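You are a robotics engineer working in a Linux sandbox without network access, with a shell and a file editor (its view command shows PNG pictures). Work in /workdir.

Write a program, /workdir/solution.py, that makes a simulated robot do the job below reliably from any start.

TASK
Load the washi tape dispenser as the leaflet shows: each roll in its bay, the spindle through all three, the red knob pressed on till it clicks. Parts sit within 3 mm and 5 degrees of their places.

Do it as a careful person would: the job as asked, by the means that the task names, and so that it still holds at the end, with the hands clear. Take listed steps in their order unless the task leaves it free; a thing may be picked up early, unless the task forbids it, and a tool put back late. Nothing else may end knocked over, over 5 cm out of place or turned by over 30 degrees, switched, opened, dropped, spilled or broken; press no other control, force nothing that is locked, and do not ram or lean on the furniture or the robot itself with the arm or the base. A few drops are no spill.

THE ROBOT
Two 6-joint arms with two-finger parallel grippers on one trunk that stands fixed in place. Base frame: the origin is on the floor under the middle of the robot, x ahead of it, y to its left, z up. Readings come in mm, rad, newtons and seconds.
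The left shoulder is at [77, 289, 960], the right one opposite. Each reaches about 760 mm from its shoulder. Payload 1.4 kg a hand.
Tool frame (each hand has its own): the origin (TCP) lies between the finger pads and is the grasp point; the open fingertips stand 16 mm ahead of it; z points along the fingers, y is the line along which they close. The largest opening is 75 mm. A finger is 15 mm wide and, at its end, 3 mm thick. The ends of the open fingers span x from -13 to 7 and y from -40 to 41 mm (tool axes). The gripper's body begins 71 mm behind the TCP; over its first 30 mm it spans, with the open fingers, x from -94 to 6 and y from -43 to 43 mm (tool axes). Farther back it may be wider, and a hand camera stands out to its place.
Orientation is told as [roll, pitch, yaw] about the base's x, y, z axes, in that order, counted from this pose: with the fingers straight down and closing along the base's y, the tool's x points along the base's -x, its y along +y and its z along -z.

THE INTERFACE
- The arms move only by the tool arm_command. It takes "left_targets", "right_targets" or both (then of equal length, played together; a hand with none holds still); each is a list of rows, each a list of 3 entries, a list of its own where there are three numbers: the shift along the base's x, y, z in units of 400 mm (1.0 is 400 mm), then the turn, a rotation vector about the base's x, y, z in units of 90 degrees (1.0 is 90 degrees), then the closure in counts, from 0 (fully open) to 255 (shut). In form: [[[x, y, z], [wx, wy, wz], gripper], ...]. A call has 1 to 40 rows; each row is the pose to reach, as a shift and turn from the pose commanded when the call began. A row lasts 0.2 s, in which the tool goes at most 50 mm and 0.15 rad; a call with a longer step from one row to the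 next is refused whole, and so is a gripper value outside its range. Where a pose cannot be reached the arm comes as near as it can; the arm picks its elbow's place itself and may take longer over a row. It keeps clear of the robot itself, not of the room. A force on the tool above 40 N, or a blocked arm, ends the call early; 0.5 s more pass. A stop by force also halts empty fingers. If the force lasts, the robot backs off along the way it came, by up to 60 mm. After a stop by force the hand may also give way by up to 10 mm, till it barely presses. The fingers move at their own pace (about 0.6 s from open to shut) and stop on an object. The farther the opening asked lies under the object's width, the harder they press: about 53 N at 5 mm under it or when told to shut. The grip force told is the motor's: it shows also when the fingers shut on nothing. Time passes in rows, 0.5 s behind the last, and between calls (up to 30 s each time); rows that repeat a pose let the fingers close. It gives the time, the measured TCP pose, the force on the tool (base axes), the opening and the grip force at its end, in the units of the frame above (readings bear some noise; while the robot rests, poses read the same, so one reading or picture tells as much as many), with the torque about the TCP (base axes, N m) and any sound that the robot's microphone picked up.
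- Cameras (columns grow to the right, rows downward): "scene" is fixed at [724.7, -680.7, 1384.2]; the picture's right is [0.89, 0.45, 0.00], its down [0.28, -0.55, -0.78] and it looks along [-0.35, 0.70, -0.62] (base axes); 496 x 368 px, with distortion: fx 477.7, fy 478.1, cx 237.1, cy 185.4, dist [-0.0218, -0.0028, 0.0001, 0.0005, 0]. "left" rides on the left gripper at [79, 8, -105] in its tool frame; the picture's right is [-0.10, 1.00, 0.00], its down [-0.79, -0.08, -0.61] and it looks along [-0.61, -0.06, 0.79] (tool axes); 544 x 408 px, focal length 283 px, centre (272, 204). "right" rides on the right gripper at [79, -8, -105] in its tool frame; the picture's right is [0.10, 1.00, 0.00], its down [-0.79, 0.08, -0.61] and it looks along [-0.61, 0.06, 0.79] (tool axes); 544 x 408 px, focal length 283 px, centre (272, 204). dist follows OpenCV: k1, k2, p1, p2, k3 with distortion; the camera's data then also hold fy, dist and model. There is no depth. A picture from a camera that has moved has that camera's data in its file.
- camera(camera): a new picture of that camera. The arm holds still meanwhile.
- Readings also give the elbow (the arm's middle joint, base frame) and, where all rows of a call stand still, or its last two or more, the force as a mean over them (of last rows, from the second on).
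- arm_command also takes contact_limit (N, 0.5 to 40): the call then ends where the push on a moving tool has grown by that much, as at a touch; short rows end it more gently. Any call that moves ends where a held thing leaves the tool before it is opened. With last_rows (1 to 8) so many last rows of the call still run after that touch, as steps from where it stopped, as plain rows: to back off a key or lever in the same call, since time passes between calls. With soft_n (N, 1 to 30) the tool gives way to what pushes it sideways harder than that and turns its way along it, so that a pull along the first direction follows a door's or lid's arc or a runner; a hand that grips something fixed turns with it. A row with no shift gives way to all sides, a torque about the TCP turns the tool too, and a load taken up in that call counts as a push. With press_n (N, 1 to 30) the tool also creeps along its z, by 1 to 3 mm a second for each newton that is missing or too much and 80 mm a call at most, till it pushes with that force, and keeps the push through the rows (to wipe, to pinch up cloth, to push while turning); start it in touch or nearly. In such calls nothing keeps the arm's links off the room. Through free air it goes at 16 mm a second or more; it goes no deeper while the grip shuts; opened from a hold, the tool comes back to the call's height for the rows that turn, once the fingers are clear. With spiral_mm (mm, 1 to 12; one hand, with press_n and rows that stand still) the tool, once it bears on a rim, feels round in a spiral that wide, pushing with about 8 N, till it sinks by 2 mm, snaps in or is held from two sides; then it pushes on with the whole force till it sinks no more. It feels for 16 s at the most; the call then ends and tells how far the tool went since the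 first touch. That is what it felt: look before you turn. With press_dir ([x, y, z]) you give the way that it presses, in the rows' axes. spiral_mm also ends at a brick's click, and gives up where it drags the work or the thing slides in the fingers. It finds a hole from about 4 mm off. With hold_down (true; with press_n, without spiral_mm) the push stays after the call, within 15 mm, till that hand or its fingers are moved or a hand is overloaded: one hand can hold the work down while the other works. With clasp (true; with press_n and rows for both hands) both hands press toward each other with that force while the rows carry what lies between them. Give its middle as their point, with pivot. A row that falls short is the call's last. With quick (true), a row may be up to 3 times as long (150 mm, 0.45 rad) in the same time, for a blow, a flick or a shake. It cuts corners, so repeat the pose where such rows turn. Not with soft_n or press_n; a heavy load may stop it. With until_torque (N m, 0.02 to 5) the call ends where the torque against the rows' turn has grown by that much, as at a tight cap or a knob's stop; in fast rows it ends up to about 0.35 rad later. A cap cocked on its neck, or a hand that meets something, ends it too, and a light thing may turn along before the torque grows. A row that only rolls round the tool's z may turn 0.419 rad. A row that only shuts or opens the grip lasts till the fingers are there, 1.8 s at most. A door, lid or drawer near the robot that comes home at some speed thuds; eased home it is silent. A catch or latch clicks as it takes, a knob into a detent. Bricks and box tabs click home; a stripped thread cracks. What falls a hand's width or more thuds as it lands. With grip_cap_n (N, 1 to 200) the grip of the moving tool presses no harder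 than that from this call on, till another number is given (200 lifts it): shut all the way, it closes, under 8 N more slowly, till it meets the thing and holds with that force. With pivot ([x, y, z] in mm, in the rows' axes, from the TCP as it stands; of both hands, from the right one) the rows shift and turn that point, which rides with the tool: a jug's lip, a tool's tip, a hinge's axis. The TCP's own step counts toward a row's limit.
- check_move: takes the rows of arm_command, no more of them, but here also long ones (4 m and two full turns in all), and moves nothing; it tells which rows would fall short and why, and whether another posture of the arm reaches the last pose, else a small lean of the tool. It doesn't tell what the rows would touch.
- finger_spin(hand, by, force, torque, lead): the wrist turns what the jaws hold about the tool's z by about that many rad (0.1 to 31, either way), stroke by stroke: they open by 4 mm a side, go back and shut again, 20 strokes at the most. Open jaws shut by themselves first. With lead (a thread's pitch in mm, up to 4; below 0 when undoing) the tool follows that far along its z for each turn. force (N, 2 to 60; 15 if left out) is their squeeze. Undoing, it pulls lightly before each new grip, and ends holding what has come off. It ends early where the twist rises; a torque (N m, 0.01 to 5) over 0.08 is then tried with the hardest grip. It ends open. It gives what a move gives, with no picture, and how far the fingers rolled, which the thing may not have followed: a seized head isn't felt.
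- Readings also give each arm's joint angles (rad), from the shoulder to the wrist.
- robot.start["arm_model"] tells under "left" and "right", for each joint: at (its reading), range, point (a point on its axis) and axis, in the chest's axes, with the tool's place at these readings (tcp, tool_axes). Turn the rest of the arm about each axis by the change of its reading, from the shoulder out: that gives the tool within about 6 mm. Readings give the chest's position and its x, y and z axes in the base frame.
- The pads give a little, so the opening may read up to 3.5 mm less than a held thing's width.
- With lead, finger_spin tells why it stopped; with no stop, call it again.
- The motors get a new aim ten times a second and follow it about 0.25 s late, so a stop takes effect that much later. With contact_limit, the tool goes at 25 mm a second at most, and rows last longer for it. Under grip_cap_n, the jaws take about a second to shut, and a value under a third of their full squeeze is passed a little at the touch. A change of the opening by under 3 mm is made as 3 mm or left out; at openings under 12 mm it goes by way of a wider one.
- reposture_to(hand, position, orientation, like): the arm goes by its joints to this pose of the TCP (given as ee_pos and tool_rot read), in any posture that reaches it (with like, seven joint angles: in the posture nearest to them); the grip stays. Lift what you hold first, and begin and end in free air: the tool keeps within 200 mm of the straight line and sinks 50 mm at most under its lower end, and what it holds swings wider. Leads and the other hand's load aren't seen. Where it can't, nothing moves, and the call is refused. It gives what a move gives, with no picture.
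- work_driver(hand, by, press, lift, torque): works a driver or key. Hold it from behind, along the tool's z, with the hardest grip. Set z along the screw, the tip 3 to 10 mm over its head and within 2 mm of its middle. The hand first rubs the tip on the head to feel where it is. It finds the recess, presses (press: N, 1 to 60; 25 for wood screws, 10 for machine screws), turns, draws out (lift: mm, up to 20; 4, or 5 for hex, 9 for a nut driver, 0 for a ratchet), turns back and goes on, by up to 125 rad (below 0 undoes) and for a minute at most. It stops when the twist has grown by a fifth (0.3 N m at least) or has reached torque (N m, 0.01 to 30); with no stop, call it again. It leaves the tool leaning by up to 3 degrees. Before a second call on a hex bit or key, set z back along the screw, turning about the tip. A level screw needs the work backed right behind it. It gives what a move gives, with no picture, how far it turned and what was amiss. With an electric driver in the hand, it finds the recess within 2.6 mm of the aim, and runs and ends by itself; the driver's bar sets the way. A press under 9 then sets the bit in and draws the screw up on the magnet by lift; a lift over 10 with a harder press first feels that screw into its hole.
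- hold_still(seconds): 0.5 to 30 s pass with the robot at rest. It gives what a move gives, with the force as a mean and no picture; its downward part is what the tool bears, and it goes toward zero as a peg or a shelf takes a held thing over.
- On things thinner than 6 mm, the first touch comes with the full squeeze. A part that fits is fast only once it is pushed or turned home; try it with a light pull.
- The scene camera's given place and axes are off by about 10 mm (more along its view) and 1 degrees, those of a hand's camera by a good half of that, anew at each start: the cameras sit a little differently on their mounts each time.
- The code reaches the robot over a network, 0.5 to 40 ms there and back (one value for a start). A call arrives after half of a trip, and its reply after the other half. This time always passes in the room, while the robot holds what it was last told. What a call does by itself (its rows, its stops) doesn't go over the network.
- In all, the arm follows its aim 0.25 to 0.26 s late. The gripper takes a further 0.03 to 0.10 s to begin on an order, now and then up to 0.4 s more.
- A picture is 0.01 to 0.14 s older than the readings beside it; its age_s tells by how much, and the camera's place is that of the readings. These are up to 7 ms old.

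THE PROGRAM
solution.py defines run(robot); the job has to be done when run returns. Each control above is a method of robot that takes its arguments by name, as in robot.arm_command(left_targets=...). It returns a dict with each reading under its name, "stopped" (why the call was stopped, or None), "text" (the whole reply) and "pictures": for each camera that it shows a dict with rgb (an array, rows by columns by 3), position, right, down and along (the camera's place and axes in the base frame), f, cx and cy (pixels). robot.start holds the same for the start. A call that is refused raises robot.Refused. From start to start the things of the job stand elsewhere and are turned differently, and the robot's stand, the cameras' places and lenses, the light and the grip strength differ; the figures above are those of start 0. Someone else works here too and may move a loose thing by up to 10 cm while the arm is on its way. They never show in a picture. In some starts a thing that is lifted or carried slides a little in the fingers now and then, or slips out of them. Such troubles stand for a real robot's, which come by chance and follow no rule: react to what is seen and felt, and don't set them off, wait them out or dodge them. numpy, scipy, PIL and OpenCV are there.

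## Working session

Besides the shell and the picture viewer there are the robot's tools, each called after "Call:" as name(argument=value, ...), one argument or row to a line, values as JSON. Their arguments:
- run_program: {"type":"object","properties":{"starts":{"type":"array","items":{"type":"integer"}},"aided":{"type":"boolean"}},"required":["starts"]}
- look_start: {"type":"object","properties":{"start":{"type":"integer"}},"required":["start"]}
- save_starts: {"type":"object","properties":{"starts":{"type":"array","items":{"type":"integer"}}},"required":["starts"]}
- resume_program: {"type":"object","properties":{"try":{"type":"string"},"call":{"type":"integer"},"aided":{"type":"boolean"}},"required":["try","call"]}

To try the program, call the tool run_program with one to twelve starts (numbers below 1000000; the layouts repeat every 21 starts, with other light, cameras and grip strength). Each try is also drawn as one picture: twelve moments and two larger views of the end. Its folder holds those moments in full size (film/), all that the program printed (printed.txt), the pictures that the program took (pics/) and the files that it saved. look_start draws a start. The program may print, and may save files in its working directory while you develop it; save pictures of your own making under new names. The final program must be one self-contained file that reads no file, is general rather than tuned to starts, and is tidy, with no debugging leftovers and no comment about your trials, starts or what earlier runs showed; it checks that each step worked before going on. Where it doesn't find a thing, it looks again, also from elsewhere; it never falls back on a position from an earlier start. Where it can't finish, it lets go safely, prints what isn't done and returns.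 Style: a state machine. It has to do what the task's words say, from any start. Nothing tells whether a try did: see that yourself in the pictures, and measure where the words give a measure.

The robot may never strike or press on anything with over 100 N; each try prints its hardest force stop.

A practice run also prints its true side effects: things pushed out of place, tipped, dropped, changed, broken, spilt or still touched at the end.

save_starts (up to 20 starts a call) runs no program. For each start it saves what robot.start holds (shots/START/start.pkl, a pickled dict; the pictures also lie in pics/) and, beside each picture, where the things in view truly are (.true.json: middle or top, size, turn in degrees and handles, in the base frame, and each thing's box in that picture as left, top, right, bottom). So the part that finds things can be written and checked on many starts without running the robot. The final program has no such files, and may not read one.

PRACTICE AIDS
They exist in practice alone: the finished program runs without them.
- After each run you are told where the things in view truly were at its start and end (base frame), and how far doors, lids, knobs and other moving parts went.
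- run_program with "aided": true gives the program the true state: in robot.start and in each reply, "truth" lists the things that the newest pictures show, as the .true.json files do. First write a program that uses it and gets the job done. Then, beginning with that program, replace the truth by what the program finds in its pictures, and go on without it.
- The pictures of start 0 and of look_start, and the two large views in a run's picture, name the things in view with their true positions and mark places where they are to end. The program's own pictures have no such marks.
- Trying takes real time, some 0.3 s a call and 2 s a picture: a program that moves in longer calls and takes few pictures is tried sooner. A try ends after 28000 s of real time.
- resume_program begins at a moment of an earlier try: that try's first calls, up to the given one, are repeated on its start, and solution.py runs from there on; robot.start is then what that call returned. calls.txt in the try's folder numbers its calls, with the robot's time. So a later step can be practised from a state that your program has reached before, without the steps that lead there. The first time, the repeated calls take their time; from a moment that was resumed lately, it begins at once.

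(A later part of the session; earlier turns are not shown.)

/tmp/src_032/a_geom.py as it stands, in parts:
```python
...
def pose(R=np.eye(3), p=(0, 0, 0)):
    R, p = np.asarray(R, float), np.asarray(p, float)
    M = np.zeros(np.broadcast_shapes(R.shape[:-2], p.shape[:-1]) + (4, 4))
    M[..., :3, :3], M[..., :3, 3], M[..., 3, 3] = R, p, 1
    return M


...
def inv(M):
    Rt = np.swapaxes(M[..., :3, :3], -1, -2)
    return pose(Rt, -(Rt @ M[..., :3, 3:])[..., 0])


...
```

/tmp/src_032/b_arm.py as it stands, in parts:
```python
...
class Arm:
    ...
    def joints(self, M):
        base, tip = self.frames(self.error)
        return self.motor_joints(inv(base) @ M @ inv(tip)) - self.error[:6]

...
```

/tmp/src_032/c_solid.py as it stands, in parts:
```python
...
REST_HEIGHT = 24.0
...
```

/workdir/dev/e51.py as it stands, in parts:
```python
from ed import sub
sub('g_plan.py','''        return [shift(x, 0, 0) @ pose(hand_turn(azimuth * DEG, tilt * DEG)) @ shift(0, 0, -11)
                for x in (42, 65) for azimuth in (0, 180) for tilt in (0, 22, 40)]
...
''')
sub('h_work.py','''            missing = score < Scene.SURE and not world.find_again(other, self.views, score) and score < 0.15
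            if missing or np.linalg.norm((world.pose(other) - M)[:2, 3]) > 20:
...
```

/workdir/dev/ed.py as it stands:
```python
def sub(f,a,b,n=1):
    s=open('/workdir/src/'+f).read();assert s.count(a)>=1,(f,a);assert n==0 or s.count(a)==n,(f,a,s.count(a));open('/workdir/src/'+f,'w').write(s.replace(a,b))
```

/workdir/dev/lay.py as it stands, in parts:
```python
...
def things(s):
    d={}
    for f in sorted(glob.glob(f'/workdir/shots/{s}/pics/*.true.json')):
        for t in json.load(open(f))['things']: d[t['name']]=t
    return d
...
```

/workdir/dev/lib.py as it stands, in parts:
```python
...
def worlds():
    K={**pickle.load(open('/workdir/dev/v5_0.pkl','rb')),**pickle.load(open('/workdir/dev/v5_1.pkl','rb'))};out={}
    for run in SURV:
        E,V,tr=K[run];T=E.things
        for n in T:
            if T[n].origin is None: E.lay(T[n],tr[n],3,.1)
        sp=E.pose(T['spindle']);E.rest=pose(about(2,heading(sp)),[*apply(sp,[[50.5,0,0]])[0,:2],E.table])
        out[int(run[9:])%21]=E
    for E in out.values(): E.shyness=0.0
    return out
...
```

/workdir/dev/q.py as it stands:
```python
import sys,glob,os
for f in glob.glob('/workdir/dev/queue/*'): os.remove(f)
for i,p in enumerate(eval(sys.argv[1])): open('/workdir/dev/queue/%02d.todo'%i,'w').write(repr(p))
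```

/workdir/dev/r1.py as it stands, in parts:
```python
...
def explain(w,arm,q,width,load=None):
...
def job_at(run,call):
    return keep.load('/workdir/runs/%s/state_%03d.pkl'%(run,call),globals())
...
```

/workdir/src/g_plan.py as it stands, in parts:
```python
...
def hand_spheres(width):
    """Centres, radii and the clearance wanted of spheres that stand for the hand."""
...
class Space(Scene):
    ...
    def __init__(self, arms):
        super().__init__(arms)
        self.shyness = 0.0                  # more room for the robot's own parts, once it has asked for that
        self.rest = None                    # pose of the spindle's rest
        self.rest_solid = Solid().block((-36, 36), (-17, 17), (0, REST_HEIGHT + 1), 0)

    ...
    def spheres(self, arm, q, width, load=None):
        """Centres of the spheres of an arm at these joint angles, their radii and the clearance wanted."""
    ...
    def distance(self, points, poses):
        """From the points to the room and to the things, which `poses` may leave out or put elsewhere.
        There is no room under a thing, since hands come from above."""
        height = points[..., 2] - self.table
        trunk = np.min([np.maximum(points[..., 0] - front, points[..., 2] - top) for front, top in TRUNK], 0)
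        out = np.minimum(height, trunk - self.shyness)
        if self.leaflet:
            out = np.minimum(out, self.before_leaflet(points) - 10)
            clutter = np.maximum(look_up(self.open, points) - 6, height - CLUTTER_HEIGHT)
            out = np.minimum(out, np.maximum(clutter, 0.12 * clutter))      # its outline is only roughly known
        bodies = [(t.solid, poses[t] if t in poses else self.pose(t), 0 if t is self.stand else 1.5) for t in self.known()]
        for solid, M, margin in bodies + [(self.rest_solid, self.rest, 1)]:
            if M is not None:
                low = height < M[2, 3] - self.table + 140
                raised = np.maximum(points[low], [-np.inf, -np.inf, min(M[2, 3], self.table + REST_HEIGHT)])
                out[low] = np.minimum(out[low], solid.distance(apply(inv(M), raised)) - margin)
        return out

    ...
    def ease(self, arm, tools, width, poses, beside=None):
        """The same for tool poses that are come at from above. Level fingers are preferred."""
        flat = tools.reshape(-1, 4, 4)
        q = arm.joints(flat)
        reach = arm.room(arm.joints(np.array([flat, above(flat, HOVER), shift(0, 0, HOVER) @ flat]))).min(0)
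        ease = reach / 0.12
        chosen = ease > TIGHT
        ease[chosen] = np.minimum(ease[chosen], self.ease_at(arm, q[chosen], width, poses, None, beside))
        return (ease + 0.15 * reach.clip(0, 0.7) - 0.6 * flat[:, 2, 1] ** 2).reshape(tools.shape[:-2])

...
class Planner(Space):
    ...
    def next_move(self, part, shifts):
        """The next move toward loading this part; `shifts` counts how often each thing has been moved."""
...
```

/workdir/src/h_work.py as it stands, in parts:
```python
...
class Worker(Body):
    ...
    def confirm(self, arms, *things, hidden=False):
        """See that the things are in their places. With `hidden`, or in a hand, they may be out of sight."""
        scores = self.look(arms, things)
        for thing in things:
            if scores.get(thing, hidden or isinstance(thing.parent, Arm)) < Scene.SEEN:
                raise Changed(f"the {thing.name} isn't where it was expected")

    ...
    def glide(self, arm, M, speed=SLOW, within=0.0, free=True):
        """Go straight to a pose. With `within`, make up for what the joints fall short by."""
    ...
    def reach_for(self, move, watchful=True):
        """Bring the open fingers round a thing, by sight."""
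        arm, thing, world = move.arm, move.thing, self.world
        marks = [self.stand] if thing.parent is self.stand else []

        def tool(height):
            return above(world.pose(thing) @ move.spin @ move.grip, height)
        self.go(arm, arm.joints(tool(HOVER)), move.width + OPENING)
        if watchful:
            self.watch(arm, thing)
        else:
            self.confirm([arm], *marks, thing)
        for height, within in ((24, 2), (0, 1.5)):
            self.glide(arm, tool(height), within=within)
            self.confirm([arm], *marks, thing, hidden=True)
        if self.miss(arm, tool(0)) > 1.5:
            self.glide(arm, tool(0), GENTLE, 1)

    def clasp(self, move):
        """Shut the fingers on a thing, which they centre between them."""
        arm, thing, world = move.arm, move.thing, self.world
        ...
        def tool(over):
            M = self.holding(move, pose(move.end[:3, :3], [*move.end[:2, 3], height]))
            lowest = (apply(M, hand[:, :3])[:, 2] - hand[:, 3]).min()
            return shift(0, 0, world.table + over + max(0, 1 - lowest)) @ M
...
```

Call:
run_program(
  starts=[19,4,16,0,12,17,3,2],
  aided=true,
)

```text
start 19: the program ran to its end; ended at 630 s after 369 calls; force stops 0; side effects: none; picture: runs/035_start19/film.png
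truly, at the start (base frame, mm): dispenser stand middle [572.0, 46.0, 772.0], turned -49.0 degrees; teal washi roll middle [414.0, 177.0, 750.0], turned 179.0 degrees; pink washi roll middle [337.0, 96.0, 748.0], turned -144.0 degrees; yellow washi roll middle [419.0, 47.0, 753.0], turned 70.0 degrees; spindle middle [490.0, -83.0, 764.0], turned -41.0 degrees; red end knob middle [497.0, 149.0, 749.0], turned 178.0 degrees; spindle rest middle [494.0, -87.0, 752.0], turned -41.0 degrees; dispenser leaflet middle [677.0, 159.0, 880.0], turned -46.0 degrees
truly, at the end (base frame, mm): dispenser stand middle [541.0, 19.0, 772.0], turned -50.0 degrees; teal washi roll middle [530.0, 45.0, 783.0], turned -140.0 degrees; pink washi roll middle [546.0, 26.0, 783.0], turned 40.0 degrees; yellow washi roll middle [563.0, 6.0, 783.0], turned -140.0 degrees; spindle middle [549.0, 22.0, 783.0], turned 40.0 degrees; red end knob middle [509.0, 71.0, 783.0], turned -140.0 degrees; spindle rest middle [494.0, -88.0, 752.0], turned -41.0 degrees; dispenser leaflet middle [677.0, 159.0, 880.0], turned -46.0 degrees
thread_spindle: injected drop
offer_knob: injected drop

start 4: the program ran to its end; ended at 579 s after 331 calls; force stops 0; side effects: none; picture: runs/035_start4/film.png
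truly, at the start (base frame, mm): dispenser stand middle [557.0, -25.0, 772.0], turned -58.0 degrees; teal washi roll middle [346.0, 5.0, 750.0], turned 155.0 degrees; pink washi roll middle [302.0, 69.0, 748.0], turned 50.0 degrees; yellow washi roll middle [466.0, 107.0, 753.0], turned -58.0 degrees; spindle middle [532.0, -171.0, 764.0], turned -49.0 degrees; red end knob middle [452.0, -65.0, 749.0], turned -117.0 degrees; spindle rest middle [536.0, -176.0, 752.0], turned -49.0 degrees; dispenser leaflet middle [659.0, 119.0, 880.0], turned -45.0 degrees; red-wheeled roller middle [701.0, -291.0, 767.0], turned 105.0 degrees; roller rest middle [716.0, -260.0, 754.0], turned -45.0 degrees; plain fluted roller middle [738.0, -238.0, 767.0], turned 87.0 degrees
truly, at the end (base frame, mm): dispenser stand middle [520.0, -15.0, 772.0], turned -39.0 degrees; teal washi roll middle [504.0, 10.0, 783.0], turned -129.0 degrees; pink washi roll middle [524.0, -6.0, 783.0], turned -129.0 degrees; yellow washi roll middle [544.0, -23.0, 783.0], turned 51.0 degrees; spindle middle [528.0, -9.0, 783.0], turned 50.0 degrees; red end knob middle [479.0, 31.0, 783.0], turned 50.0 degrees; spindle rest middle [535.0, -176.0, 752.0], turned -50.0 degrees; dispenser leaflet middle [659.0, 119.0, 880.0], turned -45.0 degrees
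thread_spindle: injected drop
fetch: injected drop

start 16: the program ran to its end; ended at 609 s after 340 calls; force stops 0; side effects: none; picture: runs/035_start16/film.png
truly, at the start (base frame, mm): dispenser stand middle [508.0, 17.0, 772.0], turned -53.0 degrees; teal washi roll middle [445.0, 131.0, 750.0], turned -125.0 degrees; pink washi roll middle [386.0, 177.0, 748.0], turned -131.0 degrees; yellow washi roll middle [280.0, 9.0, 753.0], turned 57.0 degrees; spindle middle [574.0, -175.0, 764.0], turned -47.0 degrees; red end knob middle [629.0, -130.0, 749.0], turned 56.0 degrees; dispenser leaflet middle [625.0, 139.0, 880.0], turned -47.0 degrees
truly, at the end (base frame, mm): dispenser stand middle [541.0, -13.0, 772.0], turned -49.0 degrees; teal washi roll middle [530.0, 13.0, 783.0], turned 41.0 degrees; pink washi roll middle [546.0, -6.0, 783.0], turned -139.0 degrees; yellow washi roll middle [563.0, -25.0, 783.0], turned 41.0 degrees; spindle middle [549.0, -9.0, 783.0], turned -139.0 degrees; red end knob middle [508.0, 39.0, 783.0], turned 41.0 degrees; spindle rest middle [579.0, -179.0, 752.0], turned -48.0 degrees; dispenser leaflet middle [625.0, 139.0, 880.0], turned -47.0 degrees
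fetch: the stand isn't where it was expected
fetch: injected drop
fetch: injected drop

start 0: the program ran to its end; ended at 920 s after 500 calls; force stops 0; side effects: none; picture: runs/035_start0/film.png
truly, at the start (base frame, mm): dispenser stand middle [545.0, -85.0, 772.0], turned -52.0 degrees; teal washi roll middle [451.0, 3.0, 750.0], turned -26.0 degrees; pink washi roll middle [401.0, 122.0, 748.0], turned 96.0 degrees; yellow washi roll middle [342.0, -7.0, 753.0], turned 59.0 degrees; spindle middle [544.0, -234.0, 764.0], turned -43.0 degrees; red end knob middle [421.0, -163.0, 749.0], turned 37.0 degrees; spindle rest middle [549.0, -238.0, 752.0], turned -43.0 degrees; dispenser leaflet middle [652.0, 58.0, 880.0], turned -45.0 degrees; red-wheeled roller middle [700.0, -361.0, 767.0], turned 105.0 degrees
truly, at the end (base frame, mm): dispenser stand middle [460.0, 41.0, 772.0], turned -50.0 degrees; teal washi roll middle [450.0, 66.0, 783.0], turned -140.0 degrees; pink washi roll middle [466.0, 48.0, 783.0], turned -140.0 degrees; yellow washi roll middle [482.0, 29.0, 783.0], turned -140.0 degrees; spindle middle [469.0, 45.0, 783.0], turned -140.0 degrees; red end knob middle [428.0, 93.0, 783.0], turned 40.0 degrees; spindle rest middle [548.0, -239.0, 752.0], turned -44.0 degrees
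fetch: stopped in row 8 (left hand): the held thing left the tool; the commanded pose is now the measured one
seat_roll: stopped in row 5 (left hand): the held thing left the tool; the commanded pose is now the measured one
fetch: the pink isn't where it was expected
thread_spindle: injected drop
offer_knob: injected drop
set_down: the knob isn't where it was expected

start 12: the program ran to its end; ended at 667 s after 363 calls; force stops 0; side effects: none; picture: runs/035_start12/film.png
truly, at the start (base frame, mm): dispenser stand middle [551.0, -64.0, 772.0], turned -41.0 degrees; teal washi roll middle [432.0, 33.0, 750.0], turned -152.0 degrees; pink washi roll middle [348.0, 3.0, 748.0], turned -148.0 degrees; yellow washi roll middle [417.0, -94.0, 753.0], turned -63.0 degrees; spindle middle [519.0, -220.0, 764.0], turned -59.0 degrees; red end knob middle [695.0, -166.0, 749.0], turned -80.0 degrees; spindle rest middle [522.0, -225.0, 752.0], turned -59.0 degrees; dispenser leaflet middle [652.0, 58.0, 880.0], turned -45.0 degrees
truly, at the end (base frame, mm): dispenser stand middle [559.0, -95.0, 772.0], turned -59.0 degrees; teal washi roll middle [552.0, -67.0, 783.0], turned -149.0 degrees; pink washi roll middle [565.0, -88.0, 783.0], turned 31.0 degrees; yellow washi roll middle [579.0, -110.0, 783.0], turned -149.0 degrees; spindle middle [568.0, -92.0, 783.0], turned 31.0 degrees; red end knob middle [535.0, -38.0, 783.0], turned 31.0 degrees; spindle rest middle [522.0, -225.0, 752.0], turned -58.0 degrees
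thread_spindle: injected drop
offer_knob: injected drop

start 17: the program ran to its end; ended at 566 s after 316 calls; force stops 0; side effects: none; picture: runs/035_start17/film.png
truly, at the start (base frame, mm): dispenser stand middle [567.0, -43.0, 772.0], turned -87.0 degrees; teal washi roll middle [566.0, -228.0, 750.0], turned 133.0 degrees; pink washi roll middle [566.0, 125.0, 748.0], turned 86.0 degrees; yellow washi roll middle [460.0, 42.0, 753.0], turned -44.0 degrees; spindle middle [451.0, -77.0, 764.0], turned -76.0 degrees; red end knob middle [469.0, 116.0, 749.0], turned -176.0 degrees; red-wheeled roller middle [490.0, -401.0, 767.0], turned 60.0 degrees; bearing block middle [467.0, -560.0, 752.0], turned -90.0 degrees; bearing block middle [467.0, -620.0, 752.0], turned -90.0 degrees; roller rest middle [522.0, -390.0, 754.0], turned -90.0 degrees; plain fluted roller middle [554.0, -390.0, 767.0], turned 42.0 degrees; spindle rest middle [453.0, -83.0, 752.0], turned -76.0 degrees; feed plate middle [497.0, -750.0, 750.0], turned -90.0 degrees
truly, at the end (base frame, mm): dispenser stand middle [561.0, -36.0, 772.0], turned -89.0 degrees; teal washi roll middle [569.0, -9.0, 783.0], turned -179.0 degrees; pink washi roll middle [570.0, -33.0, 783.0], turned -179.0 degrees; yellow washi roll middle [570.0, -60.0, 783.0], turned -179.0 degrees; spindle middle [570.0, -38.0, 783.0], turned -179.0 degrees; red end knob middle [569.0, 25.0, 783.0], turned 1.0 degrees; red-wheeled roller middle [490.0, -401.0, 767.0], turned 60.0 degrees; roller rest middle [522.0, -390.0, 754.0], turned -90.0 degrees; plain fluted roller middle [554.0, -390.0, 767.0], turned 42.0 degrees; spindle rest middle [452.0, -83.0, 752.0], turned -76.0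 degrees; bearing block middle [467.0, -560.0, 752.0], turned -90.0 degrees; bearing block middle [467.0, -620.0, 752.0], turned -90.0 degrees
thread_spindle: injected drop
offer_knob: injected drop

start 3: the program ran to its end; ended at 1053 s after 511 calls; force stops 0; side effects: none; picture: runs/035_start3/film.png
truly, at the start (base frame, mm): dispenser stand middle [587.0, 23.0, 772.0], turned -61.0 degrees; teal washi roll middle [354.0, 124.0, 750.0], turned -56.0 degrees; pink washi roll middle [433.0, 219.0, 748.0], turned -170.0 degrees; yellow washi roll middle [374.0, 30.0, 753.0], turned -135.0 degrees; spindle middle [517.0, -75.0, 764.0], turned -56.0 degrees; red end knob middle [448.0, 3.0, 749.0], turned -129.0 degrees; dispenser leaflet middle [652.0, 200.0, 880.0], turned -45.0 degrees; spindle rest middle [521.0, -80.0, 752.0], turned -56.0 degrees
truly, at the end (base frame, mm): dispenser stand middle [502.0, 59.0, 772.0], turned -40.0 degrees; teal washi roll middle [487.0, 84.0, 783.0], turned 50.0 degrees; pink washi roll middle [506.0, 68.0, 783.0], turned -130.0 degrees; yellow washi roll middle [526.0, 51.0, 783.0], turned 50.0 degrees; spindle middle [511.0, 64.0, 783.0], turned 50.0 degrees; red end knob middle [509.0, -28.0, 754.0], turned -39.0 degrees; spindle rest middle [519.0, -80.0, 752.0], turned -55.0 degrees; dispenser leaflet middle [652.0, 200.0, 880.0], turned -45.0 degrees
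thread_spindle: injected drop
offer_knob: injected drop
fetch: something is in the way
fetch: something is in the way
fetch: something is in the way
fetch: something is in the way
fetch: something is in the way
fetch: something is in the way
fetch: something is in the way
fetch: something is in the way
fetch: something is in the way
fetch: something is in the way
fetch: something is in the way
fetch: something is in the way
Not done: the knob isn't in its place.

start 2: the program ran to its end; ended at 593 s after 344 calls; force stops 0; side effects: none; picture: runs/035_start2/film.png
truly, at the start (base frame, mm): dispenser stand middle [510.0, 124.0, 772.0], turned -51.0 degrees; teal washi roll middle [275.0, 114.0, 750.0], turned 42.0 degrees; pink washi roll middle [432.0, 57.0, 748.0], turned 37.0 degrees; yellow washi roll middle [363.0, 145.0, 753.0], turned -105.0 degrees; spindle middle [532.0, -48.0, 764.0], turned -47.0 degrees; red end knob middle [644.0, 26.0, 749.0], turned 21.0 degrees; spindle rest middle [536.0, -52.0, 752.0], turned -47.0 degrees; dispenser leaflet middle [617.0, 235.0, 880.0], turned -45.0 degrees; red-wheeled roller middle [665.0, -185.0, 767.0], turned 105.0 degrees; roller rest middle [680.0, -154.0, 754.0], turned -45.0 degrees; plain fluted roller middle [703.0, -132.0, 767.0], turned 87.0 degrees
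truly, at the end (base frame, mm): dispenser stand middle [510.0, 125.0, 772.0], turned -51.0 degrees; teal washi roll middle [499.0, 152.0, 783.0], turned -141.0 degrees; pink washi roll middle [516.0, 132.0, 783.0], turned 39.0 degrees; yellow washi roll middle [532.0, 112.0, 783.0], turned 39.0 degrees; spindle middle [518.0, 129.0, 783.0], turned -141.0 degrees; red end knob middle [478.0, 178.0, 783.0], turned 39.0 degrees; dispenser leaflet middle [617.0, 235.0, 880.0], turned -45.0 degrees; spindle rest middle [537.0, -53.0, 752.0], turned -45.0 degrees
fetch: the teal isn't where it was expected
fetch: injected drop
fetch: injected drop
```

```bash
cd /workdir/dev; export OMP_NUM_THREADS=1 OPENBLAS_NUM_THREADS=1; ./sum.sh 035_start3 | cut -c1-300 | tail -16;  ./sum.sh 035_start0 | cut -c1-400; awk '/INJECT offer_knob/{f=1} f' ../runs/035_start3/log.txt | grep -vE " pic |loosen|judge" | head -60 | cut -c1-200
```

```text
184 spindle right 1.6 load (188l yel0.33) INJECT thread_spindle spindle [181.4 6.6 87.5] !!198 injected drop!!~~~~~~~~~~~~~ {spindle 0.48} {knob 0.63} {pink 0.63}
211 spindle right -0.4 [390. 66.6]~ go229:0.3 (232l yel0.33)
239 spindle right 1.6 load.. i102/0:-0.2 i85/1.0:-6.6 i55/0:3.9 i55/1.0:-5.9 i20/0:2.4 i0/1.0:0.4
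291 knob left 2.3 load {knob 0.74} INJECT offer_knob knob [-34.9 -12.2 157.1] !!306 injected drop!! {knob 0.56} {pink 0.67}~ {knob 0.61}
318 knob left -0.4 [460. 0.]~ {knob 0.64} !!322 something is in the way!! {knob 0.67} {yellow 0.64}
335 knob left -0.4 [400. 80.] {knob 0.65} !!339 something is in the way!! {knob 0.70} {pink 0.72} {yellow 0.62}
352 knob left -0.4 [460. 0.] (355r spi0.25) {knob 0.66} !!356 something is in the way!! {knob 0.66} {pink 0.73} {yellow 0.66}
369 knob left -0.4 [460. 0.] (372r spi0.34) {knob 0.63} !!373 something is in the way!! {knob 0.69} {pink 0.71}
386 knob left -0.6 [460. 0.] (389r spi0.27) {knob 0.65} !!390 something is in the way!! {knob 0.72} {pink 0.70} {yellow 0.61}
403 knob left -0.4 [460. 0.]~ {knob 0.66} !!407 something is in the way!! {knob 0.67} {pink 0.71}
420 knob left -0.5 [460. 0.] {knob 0.60} !!424 something is in the way!! {knob 0.70} {yellow 0.63}
437 knob left -0.4 [460. 0.]~ {knob 0.63} !!441 something is in the way!! {knob 0.66} {pink 0.71} {yellow 0.59}
454 knob left -0.4 [460. 0.] {knob 0.65} !!458 something is in the way!! {knob 0.69} {pink 0.71} {yellow 0.60}
471 knob left -0.3 [460. 0.] {knob 0.62} !!475 something is in the way!! {knob 0.57} {pink 0.72}
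488 knob left -0.5 [460. 0.] {knob 0.62} !!492 something is in the way!! {knob 0.68}
505 knob left -0.5 [460. 0.] {knob 0.75} !!509 something is in the way!! == STATE give_up | end cpu 230 pics 223
--- 035_start0
9 teal left 0.9 load <21 'stopped in row 8 (left hand): the held thin> !!22 stopped in row 8 (left hand): the held thing left th!! {teal 0.73}
29 teal left 0.7 load <50 'stopped in row 5 (left hand): the held thin> !!51 stopped in row 5 (left hand): the held thing left th!!~ {teal 0.69}~ {teal 0.70}
64 teal right 1.2 [420. -60.]~
94 stand right 1.7 [460. 40.]
121 pink left 1.7 [360. -80.]
144 teal left 0.8 load~... rel[0.6 1. 1.4]
177 pink left 1.5 load (183l pin-0.25) !!183 the pink isn't where it was expected!! {pink 0.66}
196 pink left 1.3 load... rel[0.3 -0. 4.]
232 yellow left 1.5 load... rel[-0.8 -0.3 1.8]
270 spindle right 2.0 load INJECT thread_spindle spindle [253.7 -45.9 72.2] !!284 injected drop!!~~~~~~~~~~~~~~~~~~~ {spindle 0.56}
297 spindle right 1.5 load.~.. i102/0:0. i85/1.0:-5.4 i55/0:2.8 i55/1.0:-4.2 i20/0:0.9 i0/1.0:1.5
356 knob left 0.9 load INJECT offer_knob knob [72.1 -94.5 170.6] <376 'heard: thud']> !!377 injected drop!! {knob 0.70}
389 knob right -0.1 [360. -40.]~ (409r kno-0.19) !!409 the knob isn't where it was expected!! {knob 0.64}
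422 knob right -0.1 [360. -40.]~
442 knob left 1.9 load (446l spi0.32)... eng2.5:-1.9 p20 <483 'left hand out of reach, approached as far a>
 tea[0.8 -0.1 -0.4] 0.1 pin[0.5 0. -0.4] 0.7 yel[-0.9 0.1 -0.1] 0.4 spi[0.5 0.2 0.8] 0.4 kno[0.8 0.2 -0.1] 0.4 | end cpu 195 pics 204
304 INJECT offer_knob knob [-34.9 -12.2 157.1]
306 TROUBLE injected drop
306 == STATE recover
306 CHECKPOINT recover
306 == STATE search
306 CHECKPOINT search
308 go left 1 2.0
310 go right 1 2.0
312   finding knob 0 0.48 [510. -27. 750.] [ 0.9 -0.5 -0. ] [6.6 4.8 5.6 2.6]
312   finding knob 0 0.48 [512. -26. 745.] [-0. -0. -1.] [5.7 4.6 6.  3.5]
312   finding knob 0 0.20 [ 765. -268.  745.] [ 0. -0. -1.] [5.6 1.  2.1]
312   finding knob 0 0.38 [509. -28. 750.] [-0.9  0.4 -0. ] [5.6 1.6 5.2 2.7]
312   finding knob 30 0.40 [505. -31. 753.] [ 0.7 -0.6 -0.4] [3.6 6.7 2.4 5.3]
312   finding knob 30 0.42 [511. -29. 749.] [ 0.7  0.1 -0.7] [4.4 4.9 3.2 6.2]
312   finding knob 30 0.44 [510. -27. 749.] [ 0.9 -0.5 -0. ] [5.  5.4 2.7 6.6]
312   finding knob 30 0.56 [512. -29. 748.] [-0.6 -0.8 -0. ] [6.8 5.4 5.9 6.9]
312   finding knob 30 0.42 [511. -29. 750.] [-0.4  0.3 -0.9] [4.4 5.7 2.6 6. ]
312   finding knob 30 0.42 [507. -30. 753.] [ 0.9 -0.3  0. ] [3.8 6.  2.4 6.7]
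312   finding knob 30 0.43 [511. -27. 749.] [ 0.2 -0.5 -0.8] [4.4 5.4 2.3 6.9]
312 find knob 0.56
312 go left 1 2.0
314 go left 1 2.0
315 go right 1 2.0
317 go right 1 2.0
318 find pink 0.67
318   finding knob 0 0.61 [509. -28. 750.] [-0.6 -0.8  0. ] [7.1 6.5 5.3 5.6 6.7 6.2]
318   finding knob 0 0.49 [509. -27. 750.] [ 0.6  0.8 -0. ] [6.8 5.7 1.7 5.3 4.1 6.4]
318   finding knob 0 0.45 [508. -29. 750.] [ 0.8 -0.5  0. ] [6.7 4.9 5.6 2.7 5.  2.5]
318   finding knob 0 0.46 [510. -30. 745.] [ 0. -0. -1.] [5.5 4.7 6.1 3.5 4.8 3.3]
318   finding knob 0 0.29 [507. -25. 750.] [-0.9  0.4 -0. ] [5.5 1.5 5.1 2.6 0.7 1.6]
318   finding knob 58 0.21 [483. -13. 791.] [ 0.6 -0.5  0.6] [ 2.5  0.8  3.6  1.4  6.5 -0.1]
318   finding knob 58 0.21 [485. -12. 789.] [-0.6  0.6 -0.5] [1.5 1.1 3.  2.1 6.5 0.1]
318   finding knob 58 0.02 [482.  -6. 795.] [0.6 0.8 0. ] [-0.1  1.5  3.2  0.9  5.3  0.5]
318   finding knob 30 0.58 [510. -29. 748.] [-0.6 -0.8 -0. ] [6.6 5.4 5.8 6.9 6.  7.4]
318   finding knob 30 0.41 [508. -31. 749.] [ 0.8 -0.6  0. ] [5.2 4.6 3.1 6.3 5.4 2.4]
318   finding knob 30 0.38 [507. -31. 751.] [ 0.7 -0.6  0.3] [3.6 5.2 3.5 5.3 5.4 2.5]
318   finding knob 30 0.48 [510. -28. 749.] [ 0.6  0.8 -0. ] [5.4 3.1 5.  4.1 7.4 6.6]
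318   finding knob 30 0.42 [509. -29. 753.] [-0.4  0.5 -0.8] [4.8 5.9 4.6 6.8 2.9 3.2]
318   finding knob 30 0.37 [510. -29. 749.] [ 0.2 -0.6 -0.8] [4.5 4.8 2.1 6.6 3.9 2.7]
318 find knob 0.61
318 == STATE choose
318 CHECKPOINT choose
318 world sta(502,59,736|-39) tea(486,84,779|-39) pin(506,68,779|-39) yel(526,51,779|-40) spi(554,27,778|140) kno(509,-27,750|-129) table 736.1
318 == STATE fetch knob left -0.4 [460.   0.]
318 CHECKPOINT fetch
318 go left 1 2.0
321   finding knob 0 0.54 [509. -29. 750.] [ 0.5 -0.8 -0. ] [6.4 5.2]
321   finding knob 0 0.46 [512. -29. 750.] [ 0.9 -0.4 -0. ] [5.9 3.7]
321   finding knob 0 0.46 [510. -27. 745.] [ 0. -0. -1.] [5.5 4. ]
321 find knob 0.64
322   glide left 0 miss 14.2 [ -3.    1.1 -13.7]
322 TROUBLE something is in the way
322 == STATE recover
322 CHECKPOINT recover
323   glide left 0 miss 4.4 [ 2.8 -0.1  3.4]
323 == STATE search
323 CHECKPOINT search
325 go left 1 2.0
327 go right 1 2.0
329   finding knob 0 0.47 [509. -29. 750.] [ 0.9 -0.5  0. ] [6.6 3.7 5.7 3.1]
```

View /workdir/runs/035_start3/film.png

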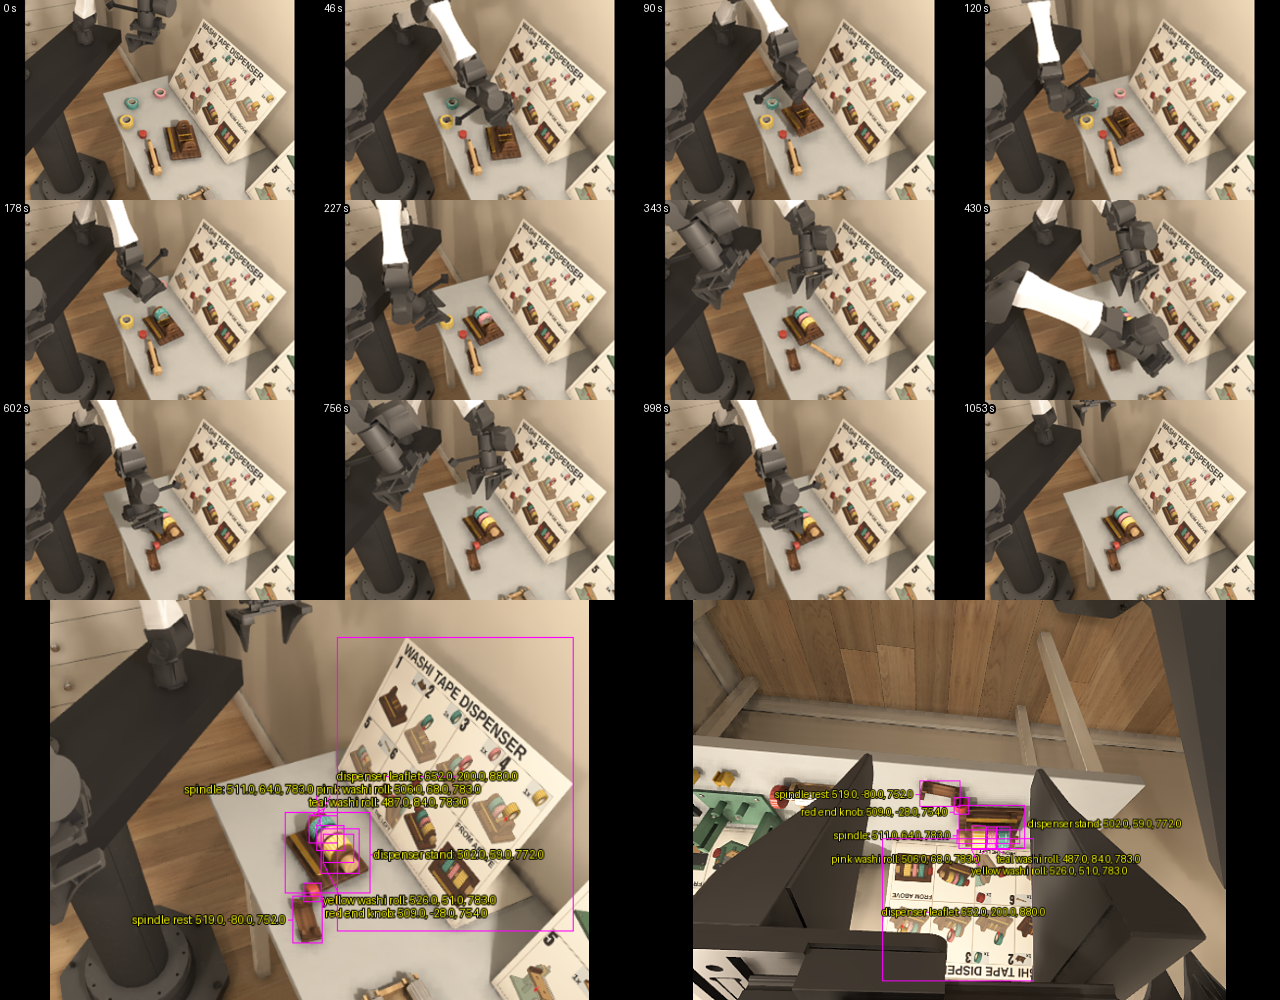

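```bash
cd /workdir/dev; export OMP_NUM_THREADS=1 OPENBLAS_NUM_THREADS=1; cat > e53.py <<'E'
from ed import sub
sub('g_plan.py','''        self.rest = None                    # pose of the spindle's rest
''','''        self.failed = []                    # poses that a hand couldn't get down to
        self.rest = None                    # pose of the spindle's rest
''')
sub('g_plan.py','''        return (ease + 0.15 * reach.clip(0, 0.7)''','''        for M in self.failed:
            ease -= 0.4 * (np.linalg.norm((flat - M)[:, :3, 1:] * [40, 40, 1], axis=(1, 2)) < 22)
        return (ease + 0.15 * reach.clip(0, 0.7)''')
sub('h_work.py','''        for height, within in ((24, 2), (0, 1.5)):
            self.glide(arm, tool(height), within=within)
            self.confirm([arm], *marks, thing, hidden=True)
''','''        for height, within in ((24, 2), (0, 1.5)):
            try:
                self.glide(arm, tool(height), within=within)
            except (Changed, Stopped):
                world.failed.append(tool(0))
                raise
            self.confirm([arm], *marks, thing, hidden=True)
''')
E
PYTHONPATH=. python e53.py; sed -i 's/for E in out.values(): E.shyness=0.0/for E in out.values(): E.shyness=0.0;E.failed=[]/' lib.py; cat > t42.py <<'E'
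from r1 import *
job=job_at('035_start3',318);w=job.world;w.failed=[];k=w.things['knob']
for i in range(5):
    m=w.next_move(k,Counter())
    if not m: print(None);break
    T=w.pose(k)@m.spin@m.grip;print(m.ease,m.arm.hand,T[:3,3],T[:3,2],T[:3,1],explain(w,m.arm,m.arm.joints(T),43,k) if 0 else '')
    c,r,want=w.spheres(m.arm,m.arm.joints(T)[None],43);f=(w.distance(c,{k:None})[0]-r);i=(f/want).argmin();print('   ',hand_spheres(43)[i] if i<len(hand_spheres(43)) else i,f[i],c[0,i],inv(w.pose(w.stand))@np.r_[c[0,i],1])
    w.failed.append(T)
E
python t42.py; python q.py "[]"; cd ..; ./build.sh dev/k.py; rm -rf /tmp/src_036; cp -r src /tmp/src_036
```

```text
-0.44455336059903133 left [519.3 -11.1 757.6] [ 0.3 -0.2 -0.9] [ 0.7 -0.6  0.3] 
    [  7. -24.  16.   0.   2.] -1.6902947242352866 [511.4   5.7 734.4] [ 41.9 -35.7  -1.8   1. ]
None
2387 solution.py
```

```bash
cd /workdir/dev; export OMP_NUM_THREADS=1 OPENBLAS_NUM_THREADS=1; cat > e54.py <<'E'
from ed import sub
sub('g_plan.py','''[-np.inf, -np.inf, min(M[2, 3], self.table + REST_HEIGHT)])''','''[-np.inf, -np.inf, self.table + np.clip(M[2, 3] - self.table, 10, REST_HEIGHT)])''')
E
PYTHONPATH=. python e54.py; python t42.py; (python p4.py 'range(0,11)' > /tmp/p4a.txt & python p4.py 'range(11,21)' > /tmp/p4b.txt; wait); cat /tmp/p4a.txt /tmp/p4b.txt; cd ..; ./build.sh dev/k.py; rm -rf /tmp/src_036; cp -r src /tmp/src_036
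```

```text
None
0: (543,-86,-52) tea:l0.9 pin:l0.8 yel:l1.5 spi:r1.7 [knob l1.7 (440,-100,0)] kno:l2.1 back 1.9 room 0.58 room 0.49 15s
1: (507,-32,-38) [stand r1.7 (500,-60,-40)] tea:l2.2 pin:l1.5 yel:l1.5 spi:r1.8 [knob r1.7 (420,0,0)] kno:l2.2 back 1.9 room 0.38 room 0.46 23s
2: (509,125,-50) tea:l2.1 pin:l1.5 yel:l1.5 spi:r1.8 [knob r1.0 (500,20,0)] kno:l2.1 back 1.9 room 0.46 room 0.40 10s
3: (590,21,-61) [stand l1.7 (520,40,-40)] tea:l2.1 pin:l1.5 yel:l1.5 spi:r1.5 kno:l2.1 back 1.8 room 0.31 room 0.37 9s
4: (558,-26,-58) [stand r1.7 (520,-20,-40)] tea:l2.2 pin:l1.5 yel:l1.5 spi:r1.6 kno:l2.1 back 1.8 room 0.37 room 0.37 10s
5: (562,-11,139) [stand r1.7 (520,-20,-149)] [stand l1.7 (520,-20,-50)] tea:l1.0 pin:l1.5 yel:l1.5 spi:r1.7 kno:l2.1 back 1.9 room 0.48 room 0.47 20s
6: (573,-170,-19) [stand r1.7 (540,-160,-59)] tea:l0.7 pin:l0.9 yel:l1.4 spi:r1.9 kno:l2.2 back 2.0 room 0.81 room 0.52 9s
7: (596,91,145) [teal l1.7 (400,200,0)] [stand r1.7 (560,120,165)] [stand l1.7 (540,180,-50)] tea:l2.1 pin:l0.7 yel:l1.5 spi:r1.4 kno:l2.1 back 1.7 room 0.32 room 0.30 21s
8: (508,47,-55) [stand l1.7 (460,60,-59)] tea:r0.9 pin:r1.1 yel:l1.5 spi:r2.1 kno:l2.2 back 2.1 room 0.44 room 0.47 10s
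9: (544,-22,-91) tea:r2.1 pin:l1.5 yel:r1.5 spi:r0.8 kno:l1.7 back 1.9 room 0.15 room 0.26 7s
10: (579,-94,-2) [stand r1.4 (600,-20,-80)] tea:l2.2 pin:l0.8 yel:l0.8 spi:r1.8 kno:l2.2 back 2.0 room 0.20 room 0.37 7s
11: (580,-43,-33) [yellow l1.7 (400,0,0)] [stand r1.7 (520,-20,-40)] tea:l2.2 pin:l1.1 yel:l1.5 spi:r1.6 kno:l2.2 back 1.8 room 0.37 room 0.37 20s
12: (551,-63,-41) [stand r1.7 (540,-60,-50)] tea:l1.0 pin:l1.5 yel:l1.4 spi:r1.8 [knob r1.7 (460,-100,0)] kno:l2.0 back 1.9 room 0.59 room 0.45 19s
13: (547,71,40) [stand l1.7 (480,80,-40)] tea:l0.7 pin:l1.5 yel:l1.5 spi:r1.7 kno:l2.2 back 1.9 room 0.26 room 0.48 9s
14: (540,64,-170) [yellow r1.7 (460,140,0)] [stand l1.7 (540,60,-70)] tea:l1.3 pin:l1.5 yel:l1.5 spi:r1.4 kno:l2.1 back 2.0 room 0.23 room 0.46 14s
15: (540,62,134) [stand l1.2 (480,100,0)] [stand r1.7 (480,100,-50)] tea:l0.7 pin:l1.5 yel:l1.5 spi:r1.9 kno:l2.2 back 1.9 room 0.51 room 0.57 17s
16: (507,16,-53) [stand l1.7 (500,0,-40)] tea:l2.1 pin:l1.5 yel:l1.5 spi:r1.8 [knob r1.7 (480,-80,0)] kno:l2.1 back 1.9 room 0.31 room 0.45 20s
17: (564,-44,-87) [stand r1.7 (560,-40,-90)] tea:r0.7 pin:l1.5 yel:r2.1 spi:r2.2 kno:l2.0 back 2.0 room 0.19 room 0.33 8s
18: (552,-11,-44) [stand r1.7 (540,-20,-50)] tea:l0.8 pin:l1.5 yel:l1.5 spi:r1.6 kno:l2.2 back 1.9 room 0.50 room 0.43 9s
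19: (572,45,-49) [stand l1.7 (540,20,-50)] tea:l1.0 pin:l1.5 yel:l1.5 spi:r1.7 kno:l1.8 back 1.8 room 0.53 room 0.42 9s
20: (552,0,-42) [stand r1.7 (540,0,-50)] tea:l0.8 pin:l1.5 yel:l1.5 spi:r1.7 [knob r1.7 (480,-100,0)] kno:l2.0 back 1.9 room 0.48 room 0.45 19s
2387 solution.py
```

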